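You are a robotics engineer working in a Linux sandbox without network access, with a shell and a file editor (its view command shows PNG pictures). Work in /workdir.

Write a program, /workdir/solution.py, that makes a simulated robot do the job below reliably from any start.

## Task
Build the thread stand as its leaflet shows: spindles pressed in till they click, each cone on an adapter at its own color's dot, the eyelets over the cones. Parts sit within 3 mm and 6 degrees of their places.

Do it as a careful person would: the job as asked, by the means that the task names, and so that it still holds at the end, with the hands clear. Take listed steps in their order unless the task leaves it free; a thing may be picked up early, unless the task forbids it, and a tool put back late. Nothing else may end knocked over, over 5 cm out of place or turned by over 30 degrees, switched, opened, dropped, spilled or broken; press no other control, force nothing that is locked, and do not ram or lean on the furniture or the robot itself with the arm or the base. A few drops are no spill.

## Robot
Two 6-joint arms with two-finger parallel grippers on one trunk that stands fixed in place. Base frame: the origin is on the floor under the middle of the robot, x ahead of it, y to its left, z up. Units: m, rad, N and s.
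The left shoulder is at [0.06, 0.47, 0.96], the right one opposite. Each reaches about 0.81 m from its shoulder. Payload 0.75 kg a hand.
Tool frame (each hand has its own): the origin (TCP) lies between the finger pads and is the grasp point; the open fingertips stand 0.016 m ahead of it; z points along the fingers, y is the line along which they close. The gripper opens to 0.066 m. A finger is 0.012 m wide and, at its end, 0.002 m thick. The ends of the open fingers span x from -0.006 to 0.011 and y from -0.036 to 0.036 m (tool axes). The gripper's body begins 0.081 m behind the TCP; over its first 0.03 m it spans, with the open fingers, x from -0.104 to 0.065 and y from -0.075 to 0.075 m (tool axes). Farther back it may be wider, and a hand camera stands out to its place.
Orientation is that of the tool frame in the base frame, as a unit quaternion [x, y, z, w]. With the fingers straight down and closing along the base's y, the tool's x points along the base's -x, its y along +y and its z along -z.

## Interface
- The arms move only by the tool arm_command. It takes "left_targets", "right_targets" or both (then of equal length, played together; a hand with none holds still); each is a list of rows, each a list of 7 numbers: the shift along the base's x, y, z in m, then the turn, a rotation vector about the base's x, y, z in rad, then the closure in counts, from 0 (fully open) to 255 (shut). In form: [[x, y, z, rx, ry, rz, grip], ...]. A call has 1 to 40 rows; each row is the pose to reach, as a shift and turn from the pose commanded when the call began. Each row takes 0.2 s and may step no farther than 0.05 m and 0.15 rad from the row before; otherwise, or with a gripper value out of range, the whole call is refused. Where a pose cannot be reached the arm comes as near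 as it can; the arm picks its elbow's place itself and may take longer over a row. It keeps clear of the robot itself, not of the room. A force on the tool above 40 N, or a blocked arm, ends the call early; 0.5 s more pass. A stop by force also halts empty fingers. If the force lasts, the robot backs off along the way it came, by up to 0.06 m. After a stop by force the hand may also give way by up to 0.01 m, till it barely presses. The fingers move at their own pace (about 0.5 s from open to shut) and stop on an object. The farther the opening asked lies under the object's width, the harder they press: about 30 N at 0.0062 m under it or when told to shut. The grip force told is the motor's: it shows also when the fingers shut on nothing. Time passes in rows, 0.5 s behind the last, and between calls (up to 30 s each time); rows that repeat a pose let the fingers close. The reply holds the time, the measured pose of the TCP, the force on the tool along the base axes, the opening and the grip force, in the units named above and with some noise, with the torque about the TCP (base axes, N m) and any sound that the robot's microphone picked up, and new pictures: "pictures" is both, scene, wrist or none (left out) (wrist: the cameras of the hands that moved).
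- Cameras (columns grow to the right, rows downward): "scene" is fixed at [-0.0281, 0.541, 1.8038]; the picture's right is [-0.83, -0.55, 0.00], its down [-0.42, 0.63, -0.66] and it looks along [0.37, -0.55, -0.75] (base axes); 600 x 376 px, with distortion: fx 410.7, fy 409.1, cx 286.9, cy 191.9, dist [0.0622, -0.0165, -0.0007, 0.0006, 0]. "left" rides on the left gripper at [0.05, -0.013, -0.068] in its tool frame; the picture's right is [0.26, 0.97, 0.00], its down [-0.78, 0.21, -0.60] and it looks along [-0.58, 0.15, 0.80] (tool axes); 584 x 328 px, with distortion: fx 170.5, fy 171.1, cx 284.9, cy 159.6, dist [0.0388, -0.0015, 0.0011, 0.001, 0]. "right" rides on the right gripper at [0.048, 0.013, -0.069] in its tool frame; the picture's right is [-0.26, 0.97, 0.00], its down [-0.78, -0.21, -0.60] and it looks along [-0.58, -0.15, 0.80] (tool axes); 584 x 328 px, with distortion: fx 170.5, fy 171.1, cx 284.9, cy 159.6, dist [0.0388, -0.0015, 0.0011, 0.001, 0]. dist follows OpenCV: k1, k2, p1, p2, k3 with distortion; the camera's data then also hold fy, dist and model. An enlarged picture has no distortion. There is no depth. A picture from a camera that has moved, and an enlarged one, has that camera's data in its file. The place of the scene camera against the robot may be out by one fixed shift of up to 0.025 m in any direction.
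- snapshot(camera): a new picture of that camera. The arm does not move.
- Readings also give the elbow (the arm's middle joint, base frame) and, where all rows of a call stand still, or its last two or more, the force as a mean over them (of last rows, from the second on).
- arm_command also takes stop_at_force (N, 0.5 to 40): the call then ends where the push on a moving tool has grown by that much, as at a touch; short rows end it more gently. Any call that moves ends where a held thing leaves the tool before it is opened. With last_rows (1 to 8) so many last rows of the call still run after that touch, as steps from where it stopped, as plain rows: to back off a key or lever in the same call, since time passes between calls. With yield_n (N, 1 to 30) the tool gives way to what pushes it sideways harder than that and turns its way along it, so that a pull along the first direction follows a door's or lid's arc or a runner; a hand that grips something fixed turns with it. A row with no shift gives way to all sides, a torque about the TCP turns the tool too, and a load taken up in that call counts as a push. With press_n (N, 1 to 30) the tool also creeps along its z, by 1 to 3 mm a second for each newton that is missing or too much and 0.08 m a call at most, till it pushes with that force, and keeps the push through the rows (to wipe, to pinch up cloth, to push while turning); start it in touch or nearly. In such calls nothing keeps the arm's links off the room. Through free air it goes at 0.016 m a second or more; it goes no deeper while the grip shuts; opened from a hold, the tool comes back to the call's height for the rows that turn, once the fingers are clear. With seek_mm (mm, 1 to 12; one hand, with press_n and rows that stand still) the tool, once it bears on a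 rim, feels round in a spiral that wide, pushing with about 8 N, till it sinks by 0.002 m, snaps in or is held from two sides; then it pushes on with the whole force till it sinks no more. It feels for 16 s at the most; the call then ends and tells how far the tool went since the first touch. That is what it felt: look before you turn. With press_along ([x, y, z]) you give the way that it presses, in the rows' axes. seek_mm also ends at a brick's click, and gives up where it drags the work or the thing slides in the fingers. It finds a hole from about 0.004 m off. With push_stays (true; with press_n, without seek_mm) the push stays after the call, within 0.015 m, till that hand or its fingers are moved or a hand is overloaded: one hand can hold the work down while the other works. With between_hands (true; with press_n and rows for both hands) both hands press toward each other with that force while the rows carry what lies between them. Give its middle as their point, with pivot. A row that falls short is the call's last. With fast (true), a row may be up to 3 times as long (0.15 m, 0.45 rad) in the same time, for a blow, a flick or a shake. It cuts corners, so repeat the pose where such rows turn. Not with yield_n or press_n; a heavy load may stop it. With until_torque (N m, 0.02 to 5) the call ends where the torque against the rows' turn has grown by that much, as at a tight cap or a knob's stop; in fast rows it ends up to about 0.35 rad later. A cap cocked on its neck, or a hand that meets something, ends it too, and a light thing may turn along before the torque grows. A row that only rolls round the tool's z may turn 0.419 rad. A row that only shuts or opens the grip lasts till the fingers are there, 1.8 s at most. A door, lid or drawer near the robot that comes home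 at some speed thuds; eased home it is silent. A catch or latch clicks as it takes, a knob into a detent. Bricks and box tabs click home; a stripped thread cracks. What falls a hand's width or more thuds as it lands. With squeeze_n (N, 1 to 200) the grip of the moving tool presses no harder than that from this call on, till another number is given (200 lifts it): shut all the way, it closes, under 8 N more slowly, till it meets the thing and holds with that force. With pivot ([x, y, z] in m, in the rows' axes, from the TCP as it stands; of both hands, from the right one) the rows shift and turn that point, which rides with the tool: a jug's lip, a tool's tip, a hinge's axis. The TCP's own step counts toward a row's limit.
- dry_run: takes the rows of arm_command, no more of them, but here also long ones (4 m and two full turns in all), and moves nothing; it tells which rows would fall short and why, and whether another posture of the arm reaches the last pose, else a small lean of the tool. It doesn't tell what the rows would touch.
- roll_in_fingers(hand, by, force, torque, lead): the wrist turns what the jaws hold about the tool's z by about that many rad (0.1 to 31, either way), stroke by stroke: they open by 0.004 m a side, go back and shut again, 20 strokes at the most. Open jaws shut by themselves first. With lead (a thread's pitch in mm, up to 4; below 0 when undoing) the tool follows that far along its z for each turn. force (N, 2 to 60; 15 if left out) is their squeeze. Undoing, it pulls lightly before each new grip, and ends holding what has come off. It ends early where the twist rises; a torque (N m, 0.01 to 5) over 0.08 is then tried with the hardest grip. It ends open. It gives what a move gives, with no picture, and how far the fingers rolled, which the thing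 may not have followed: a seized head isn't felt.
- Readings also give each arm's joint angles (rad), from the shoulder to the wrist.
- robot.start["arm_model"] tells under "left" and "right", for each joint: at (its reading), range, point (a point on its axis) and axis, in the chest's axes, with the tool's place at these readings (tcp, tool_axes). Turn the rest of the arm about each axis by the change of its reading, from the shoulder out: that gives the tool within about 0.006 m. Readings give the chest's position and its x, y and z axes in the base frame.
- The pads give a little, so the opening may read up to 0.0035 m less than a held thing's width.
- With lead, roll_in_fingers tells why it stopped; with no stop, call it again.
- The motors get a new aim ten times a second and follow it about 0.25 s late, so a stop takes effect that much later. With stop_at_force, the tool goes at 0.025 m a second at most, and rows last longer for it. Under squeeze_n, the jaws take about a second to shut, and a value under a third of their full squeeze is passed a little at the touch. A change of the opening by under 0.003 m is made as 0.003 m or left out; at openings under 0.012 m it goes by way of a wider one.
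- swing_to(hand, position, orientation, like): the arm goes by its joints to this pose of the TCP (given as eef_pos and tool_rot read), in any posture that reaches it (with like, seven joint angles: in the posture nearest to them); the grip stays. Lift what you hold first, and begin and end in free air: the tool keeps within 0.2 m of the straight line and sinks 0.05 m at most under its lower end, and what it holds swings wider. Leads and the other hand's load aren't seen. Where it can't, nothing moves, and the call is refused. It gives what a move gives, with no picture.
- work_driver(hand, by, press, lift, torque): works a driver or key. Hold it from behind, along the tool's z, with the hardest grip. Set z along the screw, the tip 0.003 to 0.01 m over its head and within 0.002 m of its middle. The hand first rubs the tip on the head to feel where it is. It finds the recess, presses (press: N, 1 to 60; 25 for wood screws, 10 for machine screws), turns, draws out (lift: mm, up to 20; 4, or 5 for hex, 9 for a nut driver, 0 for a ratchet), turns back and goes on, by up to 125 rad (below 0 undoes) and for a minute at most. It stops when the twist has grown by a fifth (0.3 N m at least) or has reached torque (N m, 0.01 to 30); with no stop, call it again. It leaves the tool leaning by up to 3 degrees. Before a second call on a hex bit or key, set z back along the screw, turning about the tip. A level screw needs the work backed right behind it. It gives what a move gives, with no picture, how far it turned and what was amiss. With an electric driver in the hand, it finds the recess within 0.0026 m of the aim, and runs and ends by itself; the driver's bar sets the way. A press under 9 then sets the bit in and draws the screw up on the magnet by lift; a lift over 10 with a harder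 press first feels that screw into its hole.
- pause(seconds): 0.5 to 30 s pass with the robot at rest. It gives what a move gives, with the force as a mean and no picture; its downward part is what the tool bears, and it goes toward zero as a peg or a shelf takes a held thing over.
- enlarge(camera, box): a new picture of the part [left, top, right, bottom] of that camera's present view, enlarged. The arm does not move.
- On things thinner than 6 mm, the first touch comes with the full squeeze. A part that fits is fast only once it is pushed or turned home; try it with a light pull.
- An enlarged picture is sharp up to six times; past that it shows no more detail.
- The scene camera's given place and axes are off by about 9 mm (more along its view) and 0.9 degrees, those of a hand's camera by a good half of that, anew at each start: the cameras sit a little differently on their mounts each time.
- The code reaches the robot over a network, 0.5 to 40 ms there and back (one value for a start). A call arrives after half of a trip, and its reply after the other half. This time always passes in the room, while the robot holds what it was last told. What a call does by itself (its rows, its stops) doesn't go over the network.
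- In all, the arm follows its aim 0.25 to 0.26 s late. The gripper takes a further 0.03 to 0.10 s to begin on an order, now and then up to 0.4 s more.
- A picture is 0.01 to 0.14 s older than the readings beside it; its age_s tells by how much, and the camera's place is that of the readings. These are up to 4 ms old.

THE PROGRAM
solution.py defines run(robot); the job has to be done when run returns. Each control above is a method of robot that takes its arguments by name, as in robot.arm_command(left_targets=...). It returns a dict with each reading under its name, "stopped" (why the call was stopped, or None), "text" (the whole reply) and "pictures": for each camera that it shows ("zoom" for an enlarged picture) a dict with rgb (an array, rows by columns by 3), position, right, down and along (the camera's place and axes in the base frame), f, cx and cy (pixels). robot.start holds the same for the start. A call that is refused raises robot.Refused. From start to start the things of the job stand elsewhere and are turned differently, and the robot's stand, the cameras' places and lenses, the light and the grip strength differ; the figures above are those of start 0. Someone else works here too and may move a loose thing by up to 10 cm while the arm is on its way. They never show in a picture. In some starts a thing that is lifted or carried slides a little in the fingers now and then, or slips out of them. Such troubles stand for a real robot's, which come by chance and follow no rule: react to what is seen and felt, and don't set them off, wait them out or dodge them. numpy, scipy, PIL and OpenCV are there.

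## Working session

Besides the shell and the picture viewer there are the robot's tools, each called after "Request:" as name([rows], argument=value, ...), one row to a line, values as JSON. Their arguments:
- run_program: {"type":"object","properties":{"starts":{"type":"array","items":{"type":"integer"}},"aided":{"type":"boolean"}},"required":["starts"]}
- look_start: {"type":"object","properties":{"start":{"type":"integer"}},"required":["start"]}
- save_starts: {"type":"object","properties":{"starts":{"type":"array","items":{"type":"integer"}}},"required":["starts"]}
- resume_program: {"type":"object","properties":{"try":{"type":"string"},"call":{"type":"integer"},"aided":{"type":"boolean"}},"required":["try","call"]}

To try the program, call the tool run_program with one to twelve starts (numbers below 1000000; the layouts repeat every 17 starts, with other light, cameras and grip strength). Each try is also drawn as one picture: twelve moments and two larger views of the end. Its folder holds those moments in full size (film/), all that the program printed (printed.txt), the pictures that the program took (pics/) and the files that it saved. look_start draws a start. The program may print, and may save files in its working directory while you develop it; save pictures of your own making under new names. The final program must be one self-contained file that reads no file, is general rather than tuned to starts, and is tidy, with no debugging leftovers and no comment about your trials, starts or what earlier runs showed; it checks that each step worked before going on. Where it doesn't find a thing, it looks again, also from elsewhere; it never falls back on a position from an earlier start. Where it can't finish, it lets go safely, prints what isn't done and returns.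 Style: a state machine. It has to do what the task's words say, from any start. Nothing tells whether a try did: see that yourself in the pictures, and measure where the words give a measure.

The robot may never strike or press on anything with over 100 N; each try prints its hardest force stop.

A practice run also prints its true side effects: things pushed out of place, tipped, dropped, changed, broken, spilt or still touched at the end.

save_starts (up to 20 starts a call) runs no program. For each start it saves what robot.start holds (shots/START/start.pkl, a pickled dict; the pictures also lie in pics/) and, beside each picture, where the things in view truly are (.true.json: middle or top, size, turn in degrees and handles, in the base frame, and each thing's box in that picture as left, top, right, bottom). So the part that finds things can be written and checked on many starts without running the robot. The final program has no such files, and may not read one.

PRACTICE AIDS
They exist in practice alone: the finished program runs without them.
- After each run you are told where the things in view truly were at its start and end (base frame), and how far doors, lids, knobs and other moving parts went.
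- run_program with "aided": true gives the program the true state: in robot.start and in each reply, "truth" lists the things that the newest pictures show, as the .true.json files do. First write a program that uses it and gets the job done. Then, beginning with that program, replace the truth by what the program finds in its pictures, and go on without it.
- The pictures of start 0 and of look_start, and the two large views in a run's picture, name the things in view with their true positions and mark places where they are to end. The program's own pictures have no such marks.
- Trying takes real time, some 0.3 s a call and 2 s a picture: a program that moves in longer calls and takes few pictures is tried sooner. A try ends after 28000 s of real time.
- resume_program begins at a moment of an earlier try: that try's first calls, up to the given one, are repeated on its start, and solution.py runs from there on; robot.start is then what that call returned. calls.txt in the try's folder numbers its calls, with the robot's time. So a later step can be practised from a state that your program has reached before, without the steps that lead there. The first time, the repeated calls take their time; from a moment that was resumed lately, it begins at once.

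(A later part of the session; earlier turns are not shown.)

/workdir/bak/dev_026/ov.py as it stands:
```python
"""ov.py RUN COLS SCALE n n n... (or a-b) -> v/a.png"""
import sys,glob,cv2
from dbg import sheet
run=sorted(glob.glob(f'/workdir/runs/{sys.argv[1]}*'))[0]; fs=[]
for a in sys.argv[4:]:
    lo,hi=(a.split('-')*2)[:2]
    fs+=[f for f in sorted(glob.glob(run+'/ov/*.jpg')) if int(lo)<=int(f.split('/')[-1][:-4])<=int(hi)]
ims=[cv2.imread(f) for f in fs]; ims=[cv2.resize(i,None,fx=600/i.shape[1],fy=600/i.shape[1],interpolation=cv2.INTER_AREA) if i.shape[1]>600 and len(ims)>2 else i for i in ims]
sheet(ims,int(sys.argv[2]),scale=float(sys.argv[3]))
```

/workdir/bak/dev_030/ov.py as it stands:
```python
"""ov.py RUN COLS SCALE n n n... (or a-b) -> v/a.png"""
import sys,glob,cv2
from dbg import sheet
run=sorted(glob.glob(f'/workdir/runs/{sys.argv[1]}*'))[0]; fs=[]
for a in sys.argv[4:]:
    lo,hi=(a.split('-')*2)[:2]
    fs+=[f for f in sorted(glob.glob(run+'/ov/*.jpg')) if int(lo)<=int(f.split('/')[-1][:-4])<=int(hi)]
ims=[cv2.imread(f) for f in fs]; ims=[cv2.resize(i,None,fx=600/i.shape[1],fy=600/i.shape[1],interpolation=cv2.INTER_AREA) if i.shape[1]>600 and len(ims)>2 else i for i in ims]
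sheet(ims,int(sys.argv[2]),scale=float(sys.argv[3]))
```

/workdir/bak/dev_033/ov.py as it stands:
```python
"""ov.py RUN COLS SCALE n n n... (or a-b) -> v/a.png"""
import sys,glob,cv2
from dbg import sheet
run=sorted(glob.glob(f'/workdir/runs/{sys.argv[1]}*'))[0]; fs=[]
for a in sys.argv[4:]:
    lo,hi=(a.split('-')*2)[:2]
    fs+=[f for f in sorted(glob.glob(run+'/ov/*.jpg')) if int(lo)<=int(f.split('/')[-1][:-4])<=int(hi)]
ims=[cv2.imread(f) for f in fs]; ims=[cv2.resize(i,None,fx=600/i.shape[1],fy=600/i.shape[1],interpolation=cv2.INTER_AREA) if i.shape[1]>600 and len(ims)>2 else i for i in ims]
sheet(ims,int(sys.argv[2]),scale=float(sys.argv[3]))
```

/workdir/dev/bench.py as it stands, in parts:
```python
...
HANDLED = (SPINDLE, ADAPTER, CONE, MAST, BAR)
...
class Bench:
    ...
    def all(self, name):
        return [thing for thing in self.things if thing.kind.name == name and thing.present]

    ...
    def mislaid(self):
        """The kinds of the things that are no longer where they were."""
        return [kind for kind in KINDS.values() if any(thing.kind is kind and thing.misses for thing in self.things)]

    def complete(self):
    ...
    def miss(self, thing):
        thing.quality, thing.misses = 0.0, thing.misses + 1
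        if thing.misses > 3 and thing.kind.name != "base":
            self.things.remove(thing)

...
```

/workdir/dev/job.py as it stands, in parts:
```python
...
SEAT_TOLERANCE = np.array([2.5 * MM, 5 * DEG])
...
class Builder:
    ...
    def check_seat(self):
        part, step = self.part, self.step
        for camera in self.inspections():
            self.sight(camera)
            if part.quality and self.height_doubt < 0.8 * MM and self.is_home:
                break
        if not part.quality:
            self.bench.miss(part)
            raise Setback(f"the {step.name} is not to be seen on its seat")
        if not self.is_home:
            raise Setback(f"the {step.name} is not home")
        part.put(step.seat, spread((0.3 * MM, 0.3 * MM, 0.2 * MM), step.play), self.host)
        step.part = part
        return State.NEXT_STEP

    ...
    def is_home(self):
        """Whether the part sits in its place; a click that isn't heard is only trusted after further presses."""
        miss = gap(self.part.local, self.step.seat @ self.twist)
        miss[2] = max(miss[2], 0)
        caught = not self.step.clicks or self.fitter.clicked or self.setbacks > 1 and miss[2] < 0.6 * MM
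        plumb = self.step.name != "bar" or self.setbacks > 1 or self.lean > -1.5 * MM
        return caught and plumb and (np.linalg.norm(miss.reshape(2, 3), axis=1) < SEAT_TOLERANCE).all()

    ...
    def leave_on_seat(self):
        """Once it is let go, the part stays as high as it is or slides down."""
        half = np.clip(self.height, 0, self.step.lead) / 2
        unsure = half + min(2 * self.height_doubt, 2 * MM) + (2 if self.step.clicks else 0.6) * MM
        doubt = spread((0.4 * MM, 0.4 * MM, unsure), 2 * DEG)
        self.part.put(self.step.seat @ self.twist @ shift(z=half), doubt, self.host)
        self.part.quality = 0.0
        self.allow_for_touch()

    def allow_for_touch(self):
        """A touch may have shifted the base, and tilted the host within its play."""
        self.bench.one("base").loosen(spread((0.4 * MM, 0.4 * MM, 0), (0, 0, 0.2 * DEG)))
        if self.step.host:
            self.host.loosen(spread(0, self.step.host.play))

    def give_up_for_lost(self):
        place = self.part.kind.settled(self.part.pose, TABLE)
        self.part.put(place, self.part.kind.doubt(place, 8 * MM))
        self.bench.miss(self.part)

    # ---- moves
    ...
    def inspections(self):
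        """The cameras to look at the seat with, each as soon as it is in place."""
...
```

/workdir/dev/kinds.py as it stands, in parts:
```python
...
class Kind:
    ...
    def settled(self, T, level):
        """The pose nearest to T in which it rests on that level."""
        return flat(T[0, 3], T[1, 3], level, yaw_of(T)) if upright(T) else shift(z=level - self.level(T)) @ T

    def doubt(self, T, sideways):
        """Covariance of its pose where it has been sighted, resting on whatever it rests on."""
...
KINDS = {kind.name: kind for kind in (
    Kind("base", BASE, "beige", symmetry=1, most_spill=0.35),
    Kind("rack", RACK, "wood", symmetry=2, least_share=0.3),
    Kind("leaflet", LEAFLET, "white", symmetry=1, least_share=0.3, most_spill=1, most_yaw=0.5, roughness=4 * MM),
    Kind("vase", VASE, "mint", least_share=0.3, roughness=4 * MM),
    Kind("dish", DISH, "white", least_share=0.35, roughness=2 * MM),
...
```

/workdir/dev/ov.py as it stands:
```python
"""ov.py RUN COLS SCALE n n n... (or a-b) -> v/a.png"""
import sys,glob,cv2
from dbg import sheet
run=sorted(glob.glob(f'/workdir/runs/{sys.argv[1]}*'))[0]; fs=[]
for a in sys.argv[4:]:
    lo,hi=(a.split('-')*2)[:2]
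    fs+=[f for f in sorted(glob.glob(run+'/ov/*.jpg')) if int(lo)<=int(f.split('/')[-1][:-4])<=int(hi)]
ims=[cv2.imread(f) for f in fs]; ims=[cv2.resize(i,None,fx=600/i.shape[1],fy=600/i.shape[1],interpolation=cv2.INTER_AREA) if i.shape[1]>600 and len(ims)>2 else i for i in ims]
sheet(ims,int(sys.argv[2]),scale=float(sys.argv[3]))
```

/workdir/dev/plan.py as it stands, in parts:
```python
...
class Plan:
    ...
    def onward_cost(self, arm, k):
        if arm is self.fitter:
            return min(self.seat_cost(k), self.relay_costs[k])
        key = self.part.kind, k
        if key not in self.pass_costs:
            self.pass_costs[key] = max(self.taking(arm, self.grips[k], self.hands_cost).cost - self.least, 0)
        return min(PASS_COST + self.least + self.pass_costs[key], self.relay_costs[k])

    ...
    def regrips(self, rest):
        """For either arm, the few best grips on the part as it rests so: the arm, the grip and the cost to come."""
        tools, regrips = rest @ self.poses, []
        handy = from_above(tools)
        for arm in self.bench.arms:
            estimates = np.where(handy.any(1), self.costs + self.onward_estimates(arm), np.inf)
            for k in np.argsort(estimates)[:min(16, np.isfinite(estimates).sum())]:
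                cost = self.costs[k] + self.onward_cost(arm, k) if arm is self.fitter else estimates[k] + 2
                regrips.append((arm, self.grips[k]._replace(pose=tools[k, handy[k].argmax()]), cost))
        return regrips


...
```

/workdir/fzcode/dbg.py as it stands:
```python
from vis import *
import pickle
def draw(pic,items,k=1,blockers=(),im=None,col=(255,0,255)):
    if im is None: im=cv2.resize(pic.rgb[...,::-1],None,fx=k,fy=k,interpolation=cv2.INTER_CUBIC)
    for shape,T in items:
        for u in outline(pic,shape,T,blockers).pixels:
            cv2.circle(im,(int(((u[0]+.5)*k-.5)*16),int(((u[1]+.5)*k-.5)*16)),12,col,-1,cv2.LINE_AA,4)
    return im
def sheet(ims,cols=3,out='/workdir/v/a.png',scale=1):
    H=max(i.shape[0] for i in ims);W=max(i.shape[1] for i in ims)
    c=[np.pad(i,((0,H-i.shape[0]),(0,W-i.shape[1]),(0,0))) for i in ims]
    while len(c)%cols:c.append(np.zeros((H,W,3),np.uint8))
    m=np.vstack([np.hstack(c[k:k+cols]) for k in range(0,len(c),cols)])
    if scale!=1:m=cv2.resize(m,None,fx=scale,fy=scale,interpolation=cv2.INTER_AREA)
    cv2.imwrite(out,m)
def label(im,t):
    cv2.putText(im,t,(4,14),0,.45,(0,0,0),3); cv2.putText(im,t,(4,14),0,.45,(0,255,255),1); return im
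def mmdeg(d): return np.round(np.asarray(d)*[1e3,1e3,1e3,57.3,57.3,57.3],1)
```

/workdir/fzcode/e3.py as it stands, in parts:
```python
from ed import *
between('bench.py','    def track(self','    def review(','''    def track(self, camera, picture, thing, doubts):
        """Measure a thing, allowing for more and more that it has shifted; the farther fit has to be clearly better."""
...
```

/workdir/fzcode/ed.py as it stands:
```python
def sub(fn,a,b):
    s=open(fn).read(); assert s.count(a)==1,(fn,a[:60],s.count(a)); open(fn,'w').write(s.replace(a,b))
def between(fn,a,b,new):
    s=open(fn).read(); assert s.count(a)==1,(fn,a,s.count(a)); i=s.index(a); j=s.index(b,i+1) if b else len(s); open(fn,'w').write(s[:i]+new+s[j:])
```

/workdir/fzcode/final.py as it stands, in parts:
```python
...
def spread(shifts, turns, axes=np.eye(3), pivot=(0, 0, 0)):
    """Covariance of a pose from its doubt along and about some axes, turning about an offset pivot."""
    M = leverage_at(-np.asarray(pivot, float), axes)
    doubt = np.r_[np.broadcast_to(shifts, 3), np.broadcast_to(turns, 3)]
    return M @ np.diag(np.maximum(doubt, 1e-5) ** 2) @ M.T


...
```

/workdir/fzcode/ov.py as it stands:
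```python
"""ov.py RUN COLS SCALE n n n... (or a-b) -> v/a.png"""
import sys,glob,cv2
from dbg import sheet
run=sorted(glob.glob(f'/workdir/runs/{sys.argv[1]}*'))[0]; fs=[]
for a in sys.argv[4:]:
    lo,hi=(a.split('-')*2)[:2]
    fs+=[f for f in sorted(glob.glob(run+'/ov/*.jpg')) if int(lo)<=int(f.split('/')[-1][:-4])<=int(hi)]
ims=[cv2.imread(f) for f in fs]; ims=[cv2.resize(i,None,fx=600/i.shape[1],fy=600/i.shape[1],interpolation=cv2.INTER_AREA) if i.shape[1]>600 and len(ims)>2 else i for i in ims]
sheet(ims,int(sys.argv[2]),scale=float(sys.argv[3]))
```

Request:
run_program(starts=[340,341,342,343,344,345,346,347,348], aided=true)

```text
start 340: the program ran to its end; ended at 1345 s after 857 calls; force stops 0; side effects: none; picture: runs/038_start340/film.png
truly, at the start (base frame, m): thread stand base middle [0.54, -0.229, 0.928], turned -80.0 degrees; cone adapter middle [0.544, -0.033, 0.922], turned -39.0 degrees; red thread cone middle [0.484, -0.613, 0.95], turned 161.0 degrees; cone adapter middle [0.424, -0.166, 0.922], turned 99.0 degrees; yellow thread cone middle [0.495, -0.42, 0.95], turned -93.0 degrees; cone adapter middle [0.429, -0.25, 0.922], turned 44.0 degrees; green thread cone middle [0.424, -0.451, 0.95], turned 1.0 degrees; cone adapter middle [0.395, -0.323, 0.922], turned -99.0 degrees; blue thread cone middle [0.491, -0.503, 0.95], turned -83.0 degrees; flat mast middle [0.414, -0.01, 0.994], turned -104.0 degrees; thread guide bar middle [0.594, -0.57, 0.917], turned -92.0 degrees; cone spindle middle [0.481, 0.269, 0.922], turned 104.0 degrees; cone spindle middle [0.511, 0.154, 0.922], turned -130.0 degrees; cone spindle middle [0.441, 0.099, 0.963], turned -104.0 degrees; cone spindle middle [0.427, 0.042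, 0.963], turned -104.0 degrees
truly, at the end (base frame, m): thread stand base middle [0.54, -0.229, 0.928], turned -80.0 degrees; cone adapter middle [0.544, -0.329, 0.944], turned -43.0 degrees; red thread cone middle [0.508, -0.134, 0.972], turned -117.0 degrees; yellow thread cone middle [0.52, -0.198, 0.972], turned -63.0 degrees; green thread cone middle [0.532, -0.266, 0.972], turned 19.0 degrees; blue thread cone middle [0.543, -0.329, 0.972], turned -74.0 degrees; flat mast middle [0.573, -0.224, 0.994], turned -80.0 degrees; thread guide bar middle [0.552, -0.227, 1.063], turned -80.0 degrees; cone spindle middle [0.543, -0.329, 0.954], turned 21.0 degrees
truly, parts that move: glue drawer slides from 0 (shut) to 320 (open) mm: 0 at the start, 0 to 0 on the way, 0 at the end; spares drawer slides from 0 (shut) to 320 (open) mm: 0 at the start, 0 to 0 on the way, 0 at the end; odds drawer slides from 0 (shut) to 320 (open) mm: 0 at the start, 0 to 0 on the way, 0 at the end; bulb drawer slides from 0 (shut) to 320 (open) mm: 0 at the start, 0 to 0 on the way, 0 at the end
#36 DROP spindle right at [0.43 0.04 1.01] row 5/7
#38 pick: the right hand was stopped
#69 DROP spindle right at [0.43 0.04 1.01] row 5/7
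#71 pick: the right hand was stopped
#217 DROP spindle left at [0.51 0.15 0.96] row 5/7
#219 pick: the left hand was stopped
#459 DROP yellow cone right at [ 0.5  -0.42  0.98] row 3/7
#461 pick: the right hand was stopped
#584 DROP mast right at [ 0.48 -0.26  1.12] row 16/30
#586 line_up: the right hand was stopped on its way
#713 line_up: the mast cannot be brought over its seat
#729 make_room: no mast is within sight and reach
#800 DROP bar right at [ 0.59 -0.57  0.95] row 5/7
#802 pick: the right hand was stopped
done 14 calls 857 wall 2179 cpu 280 rss 314

start 341: the program ran to its end; ended at 942 s after 478 calls; force stops 0; side effects: none; picture: runs/038_start341/film.png
truly, at the start (base frame, m): thread stand base middle [0.542, -0.17, 0.928], turned -102.0 degrees; cone adapter middle [0.523, 0.014, 0.922], turned 115.0 degrees; red thread cone middle [0.398, -0.437, 0.95], turned 126.0 degrees; cone adapter middle [0.434, -0.079, 0.922], turned -108.0 degrees; yellow thread cone middle [0.503, -0.355, 0.95], turned -90.0 degrees; cone adapter middle [0.394, -0.191, 0.922], turned -69.0 degrees; green thread cone middle [0.475, -0.418, 0.95], turned 5.0 degrees; cone adapter middle [0.39, -0.305, 0.922], turned -101.0 degrees; blue thread cone middle [0.468, -0.546, 0.95], turned 144.0 degrees; flat mast middle [0.426, 0.025, 0.994], turned -91.0 degrees; thread guide bar middle [0.581, -0.486, 0.917], turned -86.0 degrees; cone spindle middle [0.431, 0.317, 0.941], turned 69.0 degrees; cone spindle middle [0.483, 0.232, 0.922], turned 126.0 degrees; cone spindle middle [0.39, 0.107, 0.922], turned -33.0 degrees; cone spindle middle [0.372, 0.088, 0.922], turned 56.0 degrees; spindle rack middle [0.428, 0.143, 0.923], turned -91.0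 degrees
truly, at the end (base frame, m): thread stand base middle [0.542, -0.17, 0.928], turned -102.0 degrees; cone adapter middle [0.516, 0.327, 0.922], turned 155.0 degrees; red thread cone middle [0.398, -0.437, 0.95], turned 126.0 degrees; cone adapter middle [0.549, -0.07, 0.944], turned -105.0 degrees; yellow thread cone middle [0.503, -0.355, 0.95], turned -90.0 degrees; cone adapter middle [0.535, -0.134, 0.944], turned -96.0 degrees; green thread cone middle [0.475, -0.418, 0.95], turned 5.0 degrees; cone adapter middle [0.521, -0.2, 0.944], turned -85.0 degrees; blue thread cone middle [0.468, -0.546, 0.95], turned 144.0 degrees; flat mast middle [0.426, 0.025, 0.994], turned -91.0 degrees; thread guide bar middle [0.581, -0.486, 0.917], turned -86.0 degrees; cone spindle middle [0.548, -0.07, 0.954], turned 67.0 degrees; cone spindle middle [0.535, -0.135, 0.954], turned -39.0 degrees; cone spindle middle [0.507, -0.264, 0.954], turned 20.0 degrees; cone spindle middle [0.521, -0.199, 0.954], turned 29.0 degrees
truly, parts that move: glue drawer slides from 0 (shut) to 320 (open) mm: 0 at the start, 0 to 0 on the way, 0 at the end; spares drawer slides from 0 (shut) to 320 (open) mm: 0 at the start, 0 to 0 on the way, 0 at the end
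#332 pick: the adapter is not where it was
done 7 calls 478 wall 1579 cpu 289 rss 284

start 342: the program ran to its end; ended at 1330 s after 783 calls; force stops 0; side effects: none; picture: runs/038_start342/film.png
truly, at the start (base frame, m): thread stand base middle [0.54, -0.176, 0.928], turned -99.0 degrees; cone adapter middle [0.402, -0.078, 0.922], turned 47.0 degrees; red thread cone middle [0.412, -0.542, 0.95], turned -87.0 degrees; cone adapter middle [0.415, -0.136, 0.922], turned -108.0 degrees; yellow thread cone middle [0.505, -0.363, 0.95], turned -65.0 degrees; cone adapter middle [0.431, -0.212, 0.922], turned 117.0 degrees; green thread cone middle [0.428, -0.418, 0.95], turned 83.0 degrees; cone adapter middle [0.42, -0.282, 0.922], turned -129.0 degrees; blue thread cone middle [0.503, -0.485, 0.95], turned 153.0 degrees; flat mast middle [0.425, 0.019, 0.994], turned -92.0 degrees; thread guide bar middle [0.596, -0.438, 0.917], turned -91.0 degrees; cone spindle middle [0.493, 0.186, 0.922], turned -44.0 degrees; cone spindle middle [0.43, 0.189, 0.963], turned -92.0 degrees; cone spindle middle [0.477, 0.142, 0.934], turned -27.0 degrees; cone spindle middle [0.508, 0.096, 0.922], turned -18.0 degrees; pin dish middle [0.66, 0.28, 0.93], turned 90.0 degrees
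truly, at the end (base frame, m): thread stand base middle [0.54, -0.176, 0.928], turned -99.0 degrees; red thread cone middle [0.541, -0.077, 0.972], turned -15.0 degrees; yellow thread cone middle [0.532, -0.14, 0.972], turned -43.0 degrees; green thread cone middle [0.521, -0.207, 0.972], turned 105.0 degrees; blue thread cone middle [0.512, -0.271, 0.972], turned 175.0 degrees; flat mast middle [0.573, -0.181, 0.994], turned -99.0 degrees; thread guide bar middle [0.549, -0.177, 1.062], turned -99.0 degrees; cone spindle middle [0.542, -0.076, 0.954], turned 97.0 degrees; cone spindle middle [0.522, -0.206, 0.954], turned 1.0 degrees; cone spindle middle [0.532, -0.141, 0.954], turned 10.0 degrees; cone spindle middle [0.511, -0.272, 0.954], turned 9.0 degrees
truly, parts that move: glue drawer slides from 0 (shut) to 320 (open) mm: 0 at the start, 0 to 0 on the way, 0 at the end; spares drawer slides from 0 (shut) to 320 (open) mm: 0 at the start, 0 to 0 on the way, 0 at the end; odds drawer slides from 0 (shut) to 320 (open) mm: 0 at the start, 0 to 0 on the way, 0 at the end; bulb drawer slides from 0 (shut) to 320 (open) mm: 0 at the start, 0 to 0 on the way, 0 at the end
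#148 DROP spindle right at [ 0.51 -0.1   1.09] row 14/25
#150 line_up: the right hand was stopped on its way
#233 check_seat: the spindle is not home
#283 DROP spindle left at [0.5  0.1  0.96] row 4/7
#285 pick: the left hand was stopped
#675 DROP bar right at [ 0.59 -0.44  0.95] row 5/7
#677 pick: the right hand was stopped
#729 press_home: the bar does not go on
done 14 calls 783 wall 2115 cpu 311 rss 321

start 343: the program ran to its end; ended at 893 s after 560 calls; force stops 0; side effects: none; picture: runs/038_start343/film.png
truly, at the start (base frame, m): thread stand base middle [0.477, -0.184, 0.928], turned -91.0 degrees; cone adapter middle [0.34, -0.17, 0.922], turned 45.0 degrees; red thread cone middle [0.383, -0.574, 0.95], turned 101.0 degrees; cone adapter middle [0.353, -0.032, 0.922], turned -10.0 degrees; yellow thread cone middle [0.436, -0.39, 0.95], turned -93.0 degrees; cone adapter middle [0.377, -0.327, 0.922], turned -7.0 degrees; green thread cone middle [0.333, -0.468, 0.95], turned -147.0 degrees; cone adapter middle [0.328, -0.337, 0.922], turned -67.0 degrees; blue thread cone middle [0.455, -0.5, 0.95], turned -174.0 degrees; flat mast middle [0.387, 0.03, 0.994], turned -91.0 degrees; thread guide bar middle [0.536, -0.445, 0.917], turned -90.0 degrees; cone spindle middle [0.428, 0.29, 0.922], turned 37.0 degrees; cone spindle middle [0.39, 0.199, 0.963], turned -91.0 degrees; cone spindle middle [0.435, 0.154, 0.935], turned 4.0 degrees; cone spindle middle [0.43, 0.013, 0.922], turned 71.0 degrees; spindle rack middle [0.389, 0.148, 0.923], turned -91.0 degrees
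truly, at the end (base frame, m): thread stand base middle [0.477, -0.184, 0.928], turned -91.0 degrees; red thread cone middle [0.465, -0.084, 0.972], turned -124.0 degrees; cone adapter middle [0.461, -0.283, 0.944], turned -28.0 degrees; yellow thread cone middle [0.463, -0.152, 0.972], turned -63.0 degrees; green thread cone middle [0.463, -0.218, 0.972], turned -118.0 degrees; blue thread cone middle [0.462, -0.284, 0.972], turned -141.0 degrees; flat mast middle [0.511, -0.185, 0.994], turned -91.0 degrees; thread guide bar middle [0.489, -0.184, 1.063], turned -91.0 degrees; cone spindle middle [0.465, -0.085, 0.954], turned -124.0 degrees; cone spindle middle [0.464, -0.151, 0.954], turned 43.0 degrees; cone spindle middle [0.461, -0.283, 0.954], turned -80.0 degrees
truly, parts that move: glue drawer slides from 0 (shut) to 320 (open) mm: 0 at the start, 0 to 0 on the way, 0 at the end; spares drawer slides from 0 (shut) to 320 (open) mm: 0 at the start, 0 to 0 on the way, 0 at the end
#316 pick: the adapter is not where it was
done 14 calls 560 wall 1511 cpu 179 rss 268

start 344: the program ran to its end; ended at 1035 s after 647 calls; force stops 0; side effects: none; picture: runs/038_start344/film.png
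truly, at the start (base frame, m): thread stand base middle [0.528, -0.176, 0.928], turned -95.0 degrees; cone adapter middle [0.42, -0.046, 0.922], turned 164.0 degrees; red thread cone middle [0.399, -0.44, 0.95], turned 140.0 degrees; cone adapter middle [0.423, -0.124, 0.922], turned 42.0 degrees; yellow thread cone middle [0.489, -0.404, 0.95], turned -149.0 degrees; cone adapter middle [0.41, -0.177, 0.922], turned -119.0 degrees; green thread cone middle [0.408, -0.351, 0.95], turned 59.0 degrees; cone adapter middle [0.416, -0.244, 0.922], turned -5.0 degrees; blue thread cone middle [0.482, -0.563, 0.95], turned 98.0 degrees; flat mast middle [0.506, 0.063, 0.994], turned -83.0 degrees; thread guide bar middle [0.586, -0.445, 0.917], turned -90.0 degrees; cone spindle middle [0.477, 0.289, 0.963], turned -83.0 degrees; cone spindle middle [0.45, 0.139, 0.922], turned -124.0 degrees; cone spindle middle [0.573, 0.151, 0.922], turned -20.0 degrees; cone spindle middle [0.433, 0.018, 0.922], turned -170.0 degrees; spindle rack middle [0.491, 0.18, 0.923], turned -83.0 degrees
truly, at the end (base frame, m): thread stand base middle [0.528, -0.176, 0.928], turned -95.0 degrees; red thread cone middle [0.522, -0.076, 0.972], turned -179.0 degrees; yellow thread cone middle [0.517, -0.141, 0.972], turned -124.0 degrees; green thread cone middle [0.511, -0.208, 0.972], turned 70.0 degrees; blue thread cone middle [0.507, -0.272, 0.972], turned 138.0 degrees; flat mast middle [0.562, -0.179, 0.994], turned -95.0 degrees; thread guide bar middle [0.541, -0.177, 1.063], turned -95.0 degrees; cone spindle middle [0.512, -0.208, 0.954], turned -139.0 degrees; cone spindle middle [0.517, -0.142, 0.954], turned 78.0 degrees; cone spindle middle [0.506, -0.274, 0.954], turned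 -166.0 degrees; cone spindle middle [0.523, -0.076, 0.954], turned -120.0 degrees
truly, parts that move: glue drawer slides from 0 (shut) to 320 (open) mm: 0 at the start, 0 to 0 on the way, 0 at the end; spares drawer slides from 0 (shut) to 320 (open) mm: 0 at the start, 0 to 0 on the way, 0 at the end; odds drawer slides from 0 (shut) to 320 (open) mm: 0 at the start, 0 to 0 on the way, 0 at the end; bulb drawer slides from 0 (shut) to 320 (open) mm: 0 at the start, 0 to 0 on the way, 0 at the end
#528 DROP bar right at [ 0.51 -0.47  0.96] row 15/29
#530 set_down: the right hand was stopped on its way
#575 DROP bar right at [ 0.48 -0.42  0.95] row 3/7
#577 pick: the right hand was stopped
done 14 calls 647 wall 1692 cpu 207 rss 254

start 345: the program ran to its end; ended at 936 s after 578 calls; force stops 0; side effects: none; picture: runs/038_start345/film.png
truly, at the start (base frame, m): thread stand base middle [0.57, -0.19, 0.928], turned -90.0 degrees; cone adapter middle [0.484, -0.054, 0.922], turned 112.0 degrees; red thread cone middle [0.479, -0.47, 0.95], turned -81.0 degrees; cone adapter middle [0.47, -0.152, 0.922], turned -99.0 degrees; yellow thread cone middle [0.531, -0.395, 0.95], turned -63.0 degrees; cone adapter middle [0.462, -0.2, 0.922], turned -3.0 degrees; green thread cone middle [0.436, -0.32, 0.95], turned 142.0 degrees; cone adapter middle [0.48, -0.251, 0.922], turned -98.0 degrees; blue thread cone middle [0.56, -0.508, 0.95], turned -68.0 degrees; flat mast middle [0.51, 0.057, 0.994], turned -79.0 degrees; thread guide bar middle [0.636, -0.445, 0.917], turned -90.0 degrees; cone spindle middle [0.517, 0.26, 0.935], turned -24.0 degrees; cone spindle middle [0.478, 0.224, 0.963], turned -79.0 degrees; cone spindle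 middle [0.456, 0.118, 0.934], turned -158.0 degrees; cone spindle middle [0.548, 0.02, 0.922], turned 163.0 degrees; spindle rack middle [0.488, 0.173, 0.923], turned -79.0 degrees
truly, at the end (base frame, m): thread stand base middle [0.57, -0.19, 0.928], turned -90.0 degrees; red thread cone middle [0.556, -0.091, 0.972], turned -50.0 degrees; yellow thread cone middle [0.555, -0.157, 0.972], turned -48.0 degrees; green thread cone middle [0.556, -0.223, 0.972], turned 157.0 degrees; cone adapter middle [0.411, -0.265, 0.921], turned -68.0 degrees; blue thread cone middle [0.556, -0.288, 0.972], turned -46.0 degrees; flat mast middle [0.604, -0.19, 0.994], turned -89.0 degrees; thread guide bar middle [0.583, -0.191, 1.063], turned -90.0 degrees; cone spindle middle [0.556, -0.223, 0.954], turned 121.0 degrees
truly, parts that move: glue drawer slides from 0 (shut) to 320 (open) mm: 0 at the start, 0 to 0 on the way, 0 at the end; spares drawer slides from 0 (shut) to 320 (open) mm: 0 at the start, 0 to 0 on the way, 0 at the end; odds drawer slides from 0 (shut) to 320 (open) mm: 0 at the start, 0 to 0 on the way, 0 at the end; bulb drawer slides from 0 (shut) to 320 (open) mm: 0 at the start, 0 to 0 on the way, 0 at the end
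#293 DROP adapter right at [ 0.54 -0.24  1.07] row 6/11
#295 line_up: the right hand was stopped on its way
#301 check_seat: the adapter is not to be seen on its seat
#405 DROP yellow cone right at [ 0.55 -0.16  1.04] row 13/15
#407 line_up: the right hand was stopped on its way
#448 DROP blue cone right at [ 0.55 -0.32  1.08] row 8/14
#450 line_up: the right hand was stopped on its way
done 14 calls 578 wall 1568 cpu 198 rss 305

start 346: the program ran to its end; ended at 910 s after 473 calls; force stops 0; side effects: threads spindle0 on the floor; picture: runs/038_start346/film.png
truly, at the start (base frame, m): thread stand base middle [0.509, -0.286, 0.928], turned -99.0 degrees; cone adapter middle [0.373, -0.211, 0.922], turned -44.0 degrees; red thread cone middle [0.379, -0.547, 0.95], turned -4.0 degrees; cone adapter middle [0.381, -0.155, 0.922], turned 173.0 degrees; yellow thread cone middle [0.45, -0.513, 0.95], turned -89.0 degrees; cone adapter middle [0.4, -0.3, 0.922], turned -83.0 degrees; green thread cone middle [0.369, -0.432, 0.95], turned 17.0 degrees; cone adapter middle [0.354, -0.286, 0.922], turned -113.0 degrees; blue thread cone middle [0.378, -0.644, 0.95], turned -169.0 degrees; flat mast middle [0.375, -0.078, 0.994], turned -90.0 degrees; thread guide bar middle [0.535, -0.569, 0.917], turned -93.0 degrees; cone spindle middle [0.421, 0.19, 0.922], turned -161.0 degrees; cone spindle middle [0.416, 0.047, 0.935], turned -10.0 degrees; cone spindle middle [0.336, 0.017, 0.922], turned -120.0 degrees; cone spindle middle [0.328, -0.033, 0.922], turned 170.0 degrees; flower vase middle [0.65, -0.57, 1.009], turned 90.0 degrees
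truly, at the end (base frame, m): thread stand base middle [0.509, -0.286, 0.928], turned -99.0 degrees; cone adapter middle [0.373, -0.211, 0.922], turned -44.0 degrees; red thread cone middle [0.379, -0.547, 0.95], turned -4.0 degrees; cone adapter middle [0.381, -0.155, 0.922], turned 173.0 degrees; yellow thread cone middle [0.45, -0.513, 0.95], turned -89.0 degrees; cone adapter middle [0.4, -0.3, 0.922], turned -83.0 degrees; green thread cone middle [0.369, -0.432, 0.95], turned 17.0 degrees; cone adapter middle [0.354, -0.286, 0.922], turned -113.0 degrees; blue thread cone middle [0.378, -0.644, 0.95], turned -169.0 degrees; flat mast middle [0.375, -0.078, 0.994], turned -90.0 degrees; thread guide bar middle [0.535, -0.569, 0.917], turned -93.0 degrees; cone spindle middle [0.51, -0.186, 0.954], turned -87.0 degrees; cone spindle middle [0.5, -0.251, 0.954], turned -28.0 degrees; cone spindle middle [0.49, -0.316, 0.954], turned 16.0 degrees
truly, parts that move: spares drawer slides from 0 (shut) to 320 (open) mm: 0 at the start, 0 to 0 on the way, 0 at the end; glue drawer slides from 0 (shut) to 320 (open) mm: 0 at the start, 0 to 0 on the way, 0 at the end
#88 check_seat: the spindle is not home
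#115 DROP spindle left at [0.42 0.18 1.01] row 6/22
#117 hand_over: the left hand was stopped on its way
#205 DROP spindle left at [ 0.33 -0.04  0.95] row 3/7
#207 pick: the left hand was stopped
#287 make_room: no spindle is within sight and reach
#288 make_room: no spindle is within sight and reach
#317 pick: the spindle is not where it was
#342 pick: the spindle is not where it was
#369 make_room: no spindle is within sight and reach
#395 make_room: no spindle is within sight and reach
#421 make_room: no spindle is within sight and reach
#447 make_room: no spindle is within sight and reach
#473 make_room: no spindle is within sight and reach
done 3 calls 473 wall 1411 cpu 258 rss 321

start 347: the program ran to its end; ended at 1278 s after 728 calls; force stops 0; side effects: threads cone0 on the floor; picture: runs/038_start347/film.png
truly, at the start (base frame, m): thread stand base middle [0.534, -0.19, 0.928], turned -93.0 degrees; cone adapter middle [0.432, -0.085, 0.922], turned 37.0 degrees; red thread cone middle [0.426, -0.5, 0.95], turned -23.0 degrees; cone adapter middle [0.438, -0.142, 0.922], turned 59.0 degrees; yellow thread cone middle [0.487, -0.384, 0.95], turned -16.0 degrees; cone adapter middle [0.432, -0.213, 0.922], turned 114.0 degrees; green thread cone middle [0.402, -0.413, 0.95], turned 25.0 degrees; cone adapter middle [0.437, -0.293, 0.922], turned 73.0 degrees; blue thread cone middle [0.509, -0.528, 0.95], turned -156.0 degrees; flat mast middle [0.412, 0.06, 0.994], turned -96.0 degrees; thread guide bar middle [0.586, -0.445, 0.917], turned -90.0 degrees; cone spindle middle [0.482, 0.316, 0.922], turned 12.0 degrees; cone spindle middle [0.43, 0.229, 0.963], turned -96.0 degrees; cone spindle middle [0.459, 0.1, 0.922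], turned -46.0 degrees; cone spindle middle [0.458, 0.032, 0.922], turned 146.0 degrees; spindle rack middle [0.424, 0.177, 0.923], turned -96.0 degrees
truly, at the end (base frame, m): thread stand base middle [0.534, -0.19, 0.928], turned -93.0 degrees; cone adapter middle [0.522, -0.156, 0.944], turned 18.0 degrees; cone adapter middle [0.525, -0.091, 0.944], turned 11.0 degrees; yellow thread cone middle [0.487, -0.384, 0.95], turned -16.0 degrees; cone adapter middle [0.519, -0.223, 0.944], turned 97.0 degrees; green thread cone middle [0.402, -0.413, 0.95], turned 25.0 degrees; cone adapter middle [0.516, -0.288, 0.944], turned -136.0 degrees; blue thread cone middle [0.509, -0.528, 0.95], turned -156.0 degrees; flat mast middle [0.412, 0.06, 0.994], turned -96.0 degrees; thread guide bar middle [0.586, -0.445, 0.917], turned -90.0 degrees; cone spindle middle [0.525, -0.091, 0.954], turned 31.0 degrees; cone spindle middle [0.522, -0.157, 0.954], turned 72.0 degrees; cone spindle middle [0.519, -0.223, 0.954], turned 55.0 degrees; cone spindle middle [0.516, -0.289, 0.954], turned 152.0 degrees
truly, parts that move: glue drawer slides from 0 (shut) to 320 (open) mm: 0 at the start, 0 to 0 on the way, 0 at the end; spares drawer slides from 0 (shut) to 320 (open) mm: 0 at the start, 0 to 0 on the way, 0 at the end
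#363 DROP adapter right at [ 0.44 -0.29  0.96] row 5/7
#365 pick: the right hand was stopped
#398 DROP adapter right at [ 0.42 -0.1   0.96] row 34/36
#400 set_down: the right hand was stopped on its way
#432 DROP adapter right at [ 0.47 -0.19  1.02] row 16/34
#434 line_up: the right hand was stopped on its way
#516 DROP red cone right at [ 0.42 -0.5   0.99] row 4/7
#518 pick: the right hand was stopped
#546 make_room: no red cone is within sight and reach
#572 make_room: no red cone is within sight and reach
#598 make_room: no red cone is within sight and reach
#624 make_room: no red cone is within sight and reach
#650 make_room: no red cone is within sight and reach
#676 make_room: no red cone is within sight and reach
#702 make_room: no red cone is within sight and reach
#728 make_room: no red cone is within sight and reach
done 8 calls 728 wall 1978 cpu 351 rss 334

start 348: the program ran to its end; ended at 1594 s after 955 calls; force stops 0; side effects: none; picture: runs/038_start348/film.png
truly, at the start (base frame, m): thread stand base middle [0.5, -0.253, 0.928], turned -83.0 degrees; cone adapter middle [0.4, -0.233, 0.922], turned 83.0 degrees; red thread cone middle [0.347, -0.526, 0.95], turned -100.0 degrees; cone adapter middle [0.335, -0.141, 0.922], turned -86.0 degrees; yellow thread cone middle [0.442, -0.456, 0.95], turned -84.0 degrees; cone adapter middle [0.349, -0.304, 0.922], turned 19.0 degrees; green thread cone middle [0.368, -0.428, 0.95], turned -71.0 degrees; cone adapter middle [0.337, -0.351, 0.922], turned 18.0 degrees; blue thread cone middle [0.438, -0.525, 0.95], turned 1.0 degrees; flat mast middle [0.375, -0.028, 0.994], turned -90.0 degrees; thread guide bar middle [0.542, -0.578, 0.917], turned 90.0 degrees; cone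 spindle middle [0.47, 0.199, 0.922], turned -63.0 degrees; cone spindle middle [0.33, 0.115, 0.935], turned 168.0 degrees; cone spindle middle [0.409, 0.095, 0.937], turned 8.0 degrees; cone spindle middle [0.432, -0.078, 0.922], turned -131.0 degrees; red thread drawer middle [0.716, 0.543, 1.086], slid to 0.0 (shut 0.0, open 0.135)
truly, at the end (base frame, m): thread stand base middle [0.5, -0.253, 0.928], turned -83.0 degrees; red thread cone middle [0.475, -0.155, 0.972], turned -48.0 degrees; yellow thread cone middle [0.482, -0.221, 0.972], turned -46.0 degrees; green thread cone middle [0.49, -0.287, 0.972], turned -64.0 degrees; blue thread cone middle [0.498, -0.352, 0.972], turned -170.0 degrees; flat mast middle [0.52, -0.189, 0.939], turned 152.0 degrees; thread guide bar middle [0.542, -0.578, 0.917], turned 90.0 degrees
truly, parts that move: red thread drawer slides from 0 (shut) to 135 (open) mm: 0 at the start, 0 to 0 on the way, 0 at the end; spares drawer slides from 0 (shut) to 320 (open) mm: 0 at the start, 0 to 0 on the way, 0 at the end; glue drawer slides from 0 (shut) to 320 (open) mm: 0 at the start, 0 to 0 on the way, 0 at the end; odds drawer slides from 0 (shut) to 320 (open) mm: 0 at the start, 0 to 0 on the way, 0 at the end; bulb drawer slides from 0 (shut) to 320 (open) mm: 0 at the start, 0 to 0 on the way, 0 at the end; yellow thread drawer slides from 0 (shut) to 135 (open) mm: 0 at the start, 0 to 0 on the way, 0 at the end; bobbins drawer slides from 0 (shut) to 135 (open) mm: 0 at the start, 0 to 0 on the way, 0 at the end
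#89 DROP spindle left at [0.42 0.06 1.02] row 4/15
#91 hand_over: the left hand was stopped on its way
#122 DROP spindle left at [0.47 0.2  0.95] row 3/7
#124 pick: the left hand was stopped
#204 DROP spindle right at [ 0.47 -0.02  0.96] row 5/7
#206 pick: the right hand was stopped
#289 DROP spindle right at [ 0.41 -0.36  0.95] row 3/7
#291 pick: the right hand was stopped
#392 DROP adapter right at [ 0.4  -0.23  1.05] row 3/14
#394 line_up: the right hand was stopped on its way
#424 DROP adapter right at [ 0.34 -0.35  0.96] row 5/7
#426 pick: the right hand was stopped
#574 DROP adapter right at [ 0.5  -0.35  1.02] row 3/6
#576 line_up: the right hand was stopped on its way
#686 DROP blue cone right at [ 0.48 -0.41  1.06] row 5/12
#688 line_up: the right hand was stopped on its way
#756 DROP mast right at [ 0.51 -0.25  1.17] row 12/20
#758 line_up: the right hand was stopped on its way
#787 pick: the mast is not where it was
#818 pick: the mast is not where it was
#849 pick: the mast is not where it was
#871 make_room: no mast is within sight and reach
#892 make_room: no mast is within sight and reach
#913 make_room: no mast is within sight and reach
#934 make_room: no mast is within sight and reach
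#955 make_room: no mast is within sight and reach
done 12 calls 955 wall 2254 cpu 343 rss 315
```

```bash
cd /workdir/dev; python lg.py 038_start341 300 480 | cut -c1-400; python lg.py 038_start345 270 360 | cut -c1-600; python lg.py 038_start348 745 875 | cut -c1-500;  python lg.py 038_start340 575 790 | cut -c1-600
```

```text
/workdir/runs/038_start341  | 302 LINE_ s72.6/4.3 72.7/4.5 65.6/2.3 62.0/1.8 62.2/0.7 57.3/0.7 51.6/0.7 | 317 PRESS P4:1.1 0.1/0.3 | 327 CHECK -0.2/0.1
328 PICK adapter L:h20 w22/36 l-45 c1.4 t0 xladap xladap !! pick: the adapter is not where it was
332 RECOV
332 SURVE xsadap xladap
354 PICK adapter L:h19 w22/36 l30 c1.3 t0 | 365 HAND_ | 365 SET_D
371 PICK adapter L:h19 w22/36 l0 c1.1 t0 | 380 HAND_ | 380 SET_D
386 PICK adapter L:h19 w22/36 l0 c1.1 t0 xladap xladap | 395 HAND_ | 395 SET_D
401 PICK adapter L:h19 w22/36 l0 c1.1 t0 | 410 HAND_ | 410 SET_D
416 PICK adapter L:h19 w22/36 l0 c1.1 t0 | 425 HAND_ | 425 SET_D
431 PICK adapter L:h19 w22/36 l0 c1.1 t0 | 440 HAND_ | 440 SET_D xlspoo
446 PICK adapter L:h19 w22/36 l0 c1.1 t0 | 455 HAND_ | 455 SET_D
461 PICK adapter L:h19 w22/36 l0 c1.1 t0 | 471 HAND_ | 471 SET_D | 477 FINIS
/workdir/runs/038_start345  | 273 PRESS P4:0.2 0.1/0.4 | 282 CHECK 0.1/0.4
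283 PICK adapter R:h19 w22/36 l15 c1.2 t0 xradap | 292 LINE_ !! #293 DROP adapter right at [ 0.54 -0.24  1.07] row 6/11 !! line_up: the right hand was stopped on its way
295 RECOV | 295 CHECK xradap xradap 30.0/0.0 xsadap s30.0/0.0 xradap xradap 30.0/0.0 xsadap s30.0/0.0 !! check_seat: the adapter is not to be seen on its seat
301 RECOV
301 SURVE xsthim | 322 CHECK -23.8/0.1 xsadap s-23.8/0.1 xradap xradap -23.8/0.1 xsadap s-23.8/0.1
328 PICK adapter R:h19 w22/36 l15 c1.2 t0 xradap | 338 LINE_ s72.9/2.9 72.9/2.9 64.5/1.9 62.0/0.7 56.6/0.8 50.1/0.3 | 351 PRESS P4:0.2 0.1/0.4 | 360 CHECK -0.2/0.3
/workdir/runs/038_start348 
745 PICK mast R:h78 w24/38 l30 c1.4 t0 | 755 LINE_ !! #756 DROP mast right at [ 0.51 -0.25  1.17] row 12/20 <757 heard: thud> !! line_up: the right hand was stopped on its way
758 RECOV
758 SURVE xsmast xlmast
784 PICK mast R:h120 w24/38 l15 c1.8 t0 xrmast xrmast !! pick: the mast is not where it was
787 RECOV
788 SURVE xsmast xlmast
815 PICK mast R:h98 w24/38 l15 c1.4 t1 xrmast xrmast !! pick: the mast is not where it was
818 RECOV
820 SURVE xsmast xrmast
846 PICK mast R:h98 w24/38 l15 c1.4 t2 xrmast xrmast !! pick: the mast is not where it was
849 RECOV
849 SURVE
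871 PICK mast | 871 MAKE_ !! make_room: no mast is within sight and reach
871 RECOV
871 SURVE xlmast xlspoo xlthim xlthim
/workdir/runs/038_start340  | 583 LINE_ !! #584 DROP mast right at [ 0.48 -0.26  1.12] row 16/30 <585 heard: thud> !! line_up: the right hand was stopped on its way
586 RECOV
586 SURVE xsmast xrmast xrblue xrred  xryell xrgree xrmast xrgree
608 PICK mast R:h124 w24/38 l-60 c2.4 t102 xrmast xrmast xrmast xrmast xrmast xrmast | 617 LINE_ xrmast xrmast xrmast xrmast xrmast xrmast s44.5/3.6 44.7/3.5 32.5/1.2 s31.9/1.8 35.9/0.9 s35.6/0.9 47.2/0.8 xsmast s45.7/11.2 40.6/1.4 s43.1/2.9 37.1/2.9 s34.7/2.5 28.8/3.0 s30.2/4.2 35.8/2.7 s34.0/2.5 35.7/1.3 s35.7/1.8 xrmast 35.1/2.9 s34.6/2.3 34.7/2.1 s34.7/2.4 xrmast 35.2/1.3 s35.2/2.3 xrmast 34.8/1.6 s34.9/2.1 xrmast 30.8/2.0 s30.7/2.1 xrmast 27.3/3.0 s27.2/2.8 xrmast 27.1/3.3 s26.8/3.0 xrmast 44.6/5.3 s44.9/5.8 xrmast 33.0/2.9 s32.6/2.7 xrmast 32.8/2.4 s35.1/4.2 xrmast 33.4/3.1 s34.1/3.6 xrm
713 RECOV | 722 SET_D xrmast xrmast xrmast xrmast xrmast xrmast xrmast xrmast xrmast xrmast xrmast xrmast xrmast xrmast xrmast xrmast
729 PICK mast | 729 MAKE_ !! make_room: no mast is within sight and reach
729 RECOV
729 SURVE xrmast xrmast xrmast
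751 PICK mast R:h124 w24/34 l-75 c7.4 t89 xrmast | 760 LINE_ s44.5/3.1 44.7/3.1 35.0/1.2 s33.8/0.9 34.2/1.6 s34.0/1.8 34.9/0.8 s34.6/1.0 29.2/0.3 s28.8/0.7 24.3/1.6 s24.2/1.9 | 781 PRESS P6:2.5 | 787 CHECK -1.7/0.1 s-2.3/0.1 -1.1/0.2
```

```bash
cd /workdir/dev; ls ../runs/038_start348/ov | tr '\n' ' ' | grep -o "7[6-9][0-9].*" | cut -c1-300; grep -n "new mast" ../runs/038_start348/log.txt | tail -5; python ov.py 038_start348 3 0.8 766 771 773 779 781 783 787
```

```text
766.jpg 769.jpg 770.jpg 772.jpg 773.jpg 777.jpg 778.jpg 780.jpg 781.jpg 783.jpg 787.jpg 796.jpg 799.jpg 800.jpg 802.jpg 803.jpg 807.jpg 808.jpg 810.jpg 811.jpg 813.jpg 814.jpg 818.jpg 828.jpg 831.jpg 832.jpg 834.jpg 835.jpg 839.jpg 840.jpg 842.jpg 843.jpg 845.jpg 849.jpg 857.jpg 860.jpg 862.jpg 866.
22:   #13 scene new mast sh0.74 cov0.77 sup145 d[-0.1 -0.3  0.2 -0.  -0.2 -0.2]
2435:   #849 right new mast sh0.86 cov0.51 sup161 d[-1.3 -3.9  5.1  0.   2.   1.2]
```

View /workdir/v/a.png

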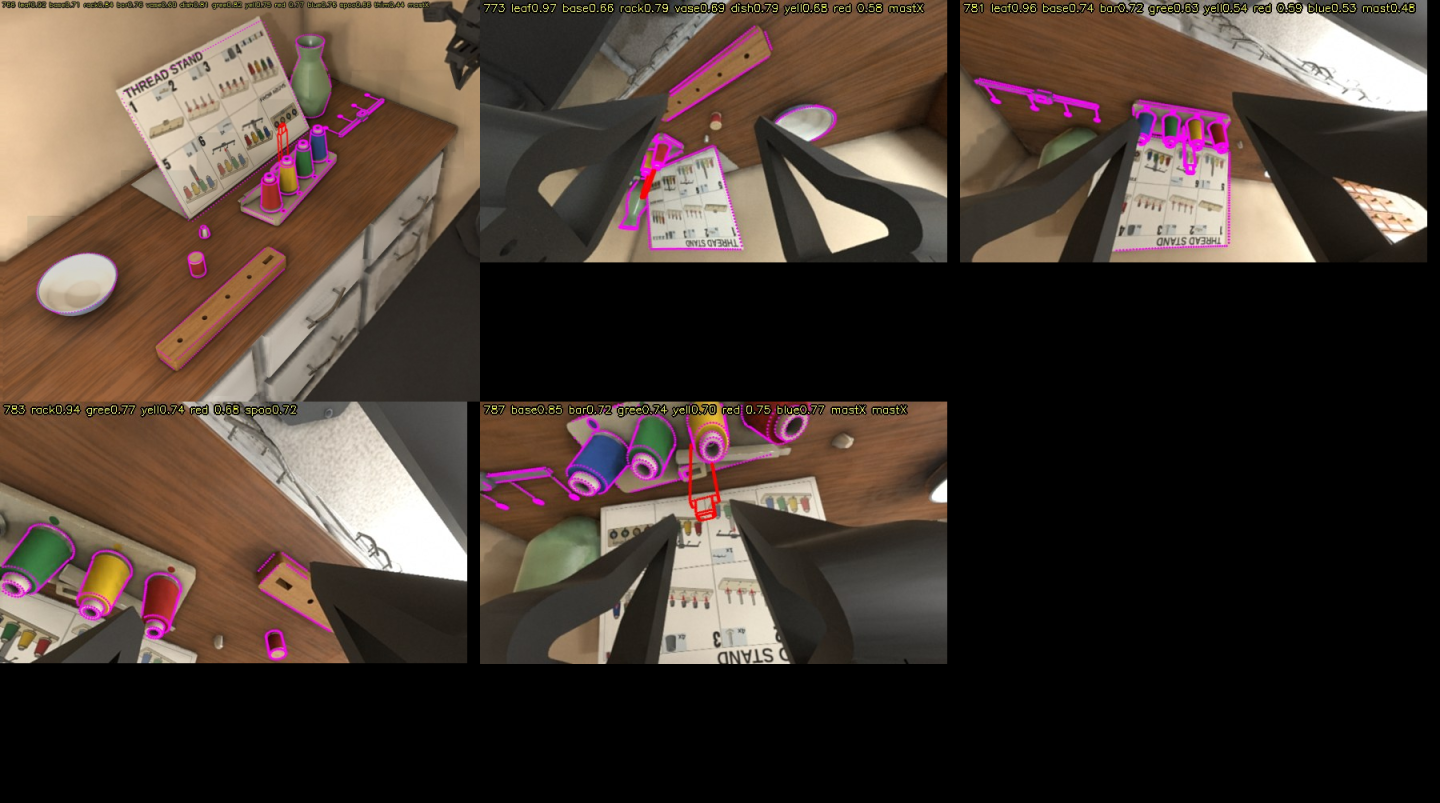

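```bash
cd /workdir/dev; python - <<'E'
from ed import *
sub('plan.py','''                cost = self.costs[k] + self.onward_cost(arm, k) if arm is self.fitter else estimates[k] + 2
''','''                cost = self.costs[k] + self.onward_cost(arm, k) + 2 * (arm is not self.fitter)
''')
sub('job.py','''        part, step = self.part, self.step
        for camera in self.inspections():
''','''        part, step = self.part, self.step
        part.quality = 0.0
        for camera in self.inspections():
''')
sub('job.py','''        if not part.quality:
            self.bench.miss(part)
''','''        if not part.quality or self.height < -2 * SEAT_TOLERANCE[0]:
            part.put(step.seat @ self.twist, spread(MM, DEG), self.host)
            self.bench.miss(part)
''')
sub('job.py','''        miss[2] = max(miss[2], 0)
''','''        miss[2] = max(miss[2], -miss[2] / 2)
''')
sub('job.py','self.setbacks > 1 and miss[2] < 0.6 * MM','self.setbacks > 1 and self.height < 0.6 * MM')
sub('job.py','''        self.part.quality = 0.0
        self.allow_for_touch()
''','''        self.allow_for_touch()
''')
sub('job.py','''        place = self.part.kind.settled(self.part.pose, TABLE)
        self.part.put(place, self.part.kind.doubt(place, 8 * MM))
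        self.bench.miss(self.part)
''','''        self.bench.things = [thing for thing in self.bench.things if thing is not self.part]
        self.part = None
''')
sub('bench.py','''        """The kinds of the things that are no longer where they were."""
        return [kind for kind in KINDS.values() if any(thing.kind is kind and thing.misses for thing in self.things)]
''','''        """The kinds of the things that are no longer where they were, and of the parts that are missing."""
        return [kind for kind in KINDS.values() if any(thing.kind is kind and thing.misses for thing in self.things)
                or kind.shape in HANDLED and len(self.all(kind.name)) < kind.count]
''')
E
grep -n "give_up_for_lost" -B4 -A3 job.py | head -50; cd ../runs; grep -h "is not where it was" 0[23]*/printed.txt | sed 's/^#[0-9]* //' | sort | uniq -c; grep -l "is not where it was" 0[23]*/printed.txt | wc -l
```

```text
232-            if bench.one("base") and self.off_line() < 8 * MM:
233-                self.leave_on_seat()
234-                self.come_clear(self.fitter)
235-                return State.CHECK_SEAT
236:            self.give_up_for_lost()
237-        for arm in sorted(bench.arms, key=lambda arm: arm is self.holder):
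238-            self.come_clear(arm)
239-        if self.setbacks >= MOST_SETBACKS:
--
340-        """The state that takes the job on from where the part is now."""
341-        if not self.step:
342-            return State.NEXT_STEP
343-        if self.part and self.part.parent and self.part.misses and not self.holder:
344:            self.give_up_for_lost()
345-        if not (self.part and self.part.parent):
346-            return State.PICK
347-        if not self.holder:
--
365-        self.bench.one("base").loosen(spread((0.4 * MM, 0.4 * MM, 0), (0, 0, 0.2 * DEG)))
366-        if self.step.host:
367-            self.host.loosen(spread(0, self.step.host.play))
368-
369:    def give_up_for_lost(self):
370-        self.bench.things = [thing for thing in self.bench.things if thing is not self.part]
371-        self.part = None
372-
      9 hand_over: the spindle is not where it was
      9 pick: the adapter is not where it was
      2 pick: the blue cone is not where it was
      8 pick: the mast is not where it was
      1 pick: the red cone is not where it was
      5 pick: the spindle is not where it was
      1 pick: the yellow cone is not where it was
      8 press_home: the adapter is not where it was
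      2 press_home: the bar is not where it was
      3 press_home: the mast is not where it was
22
```

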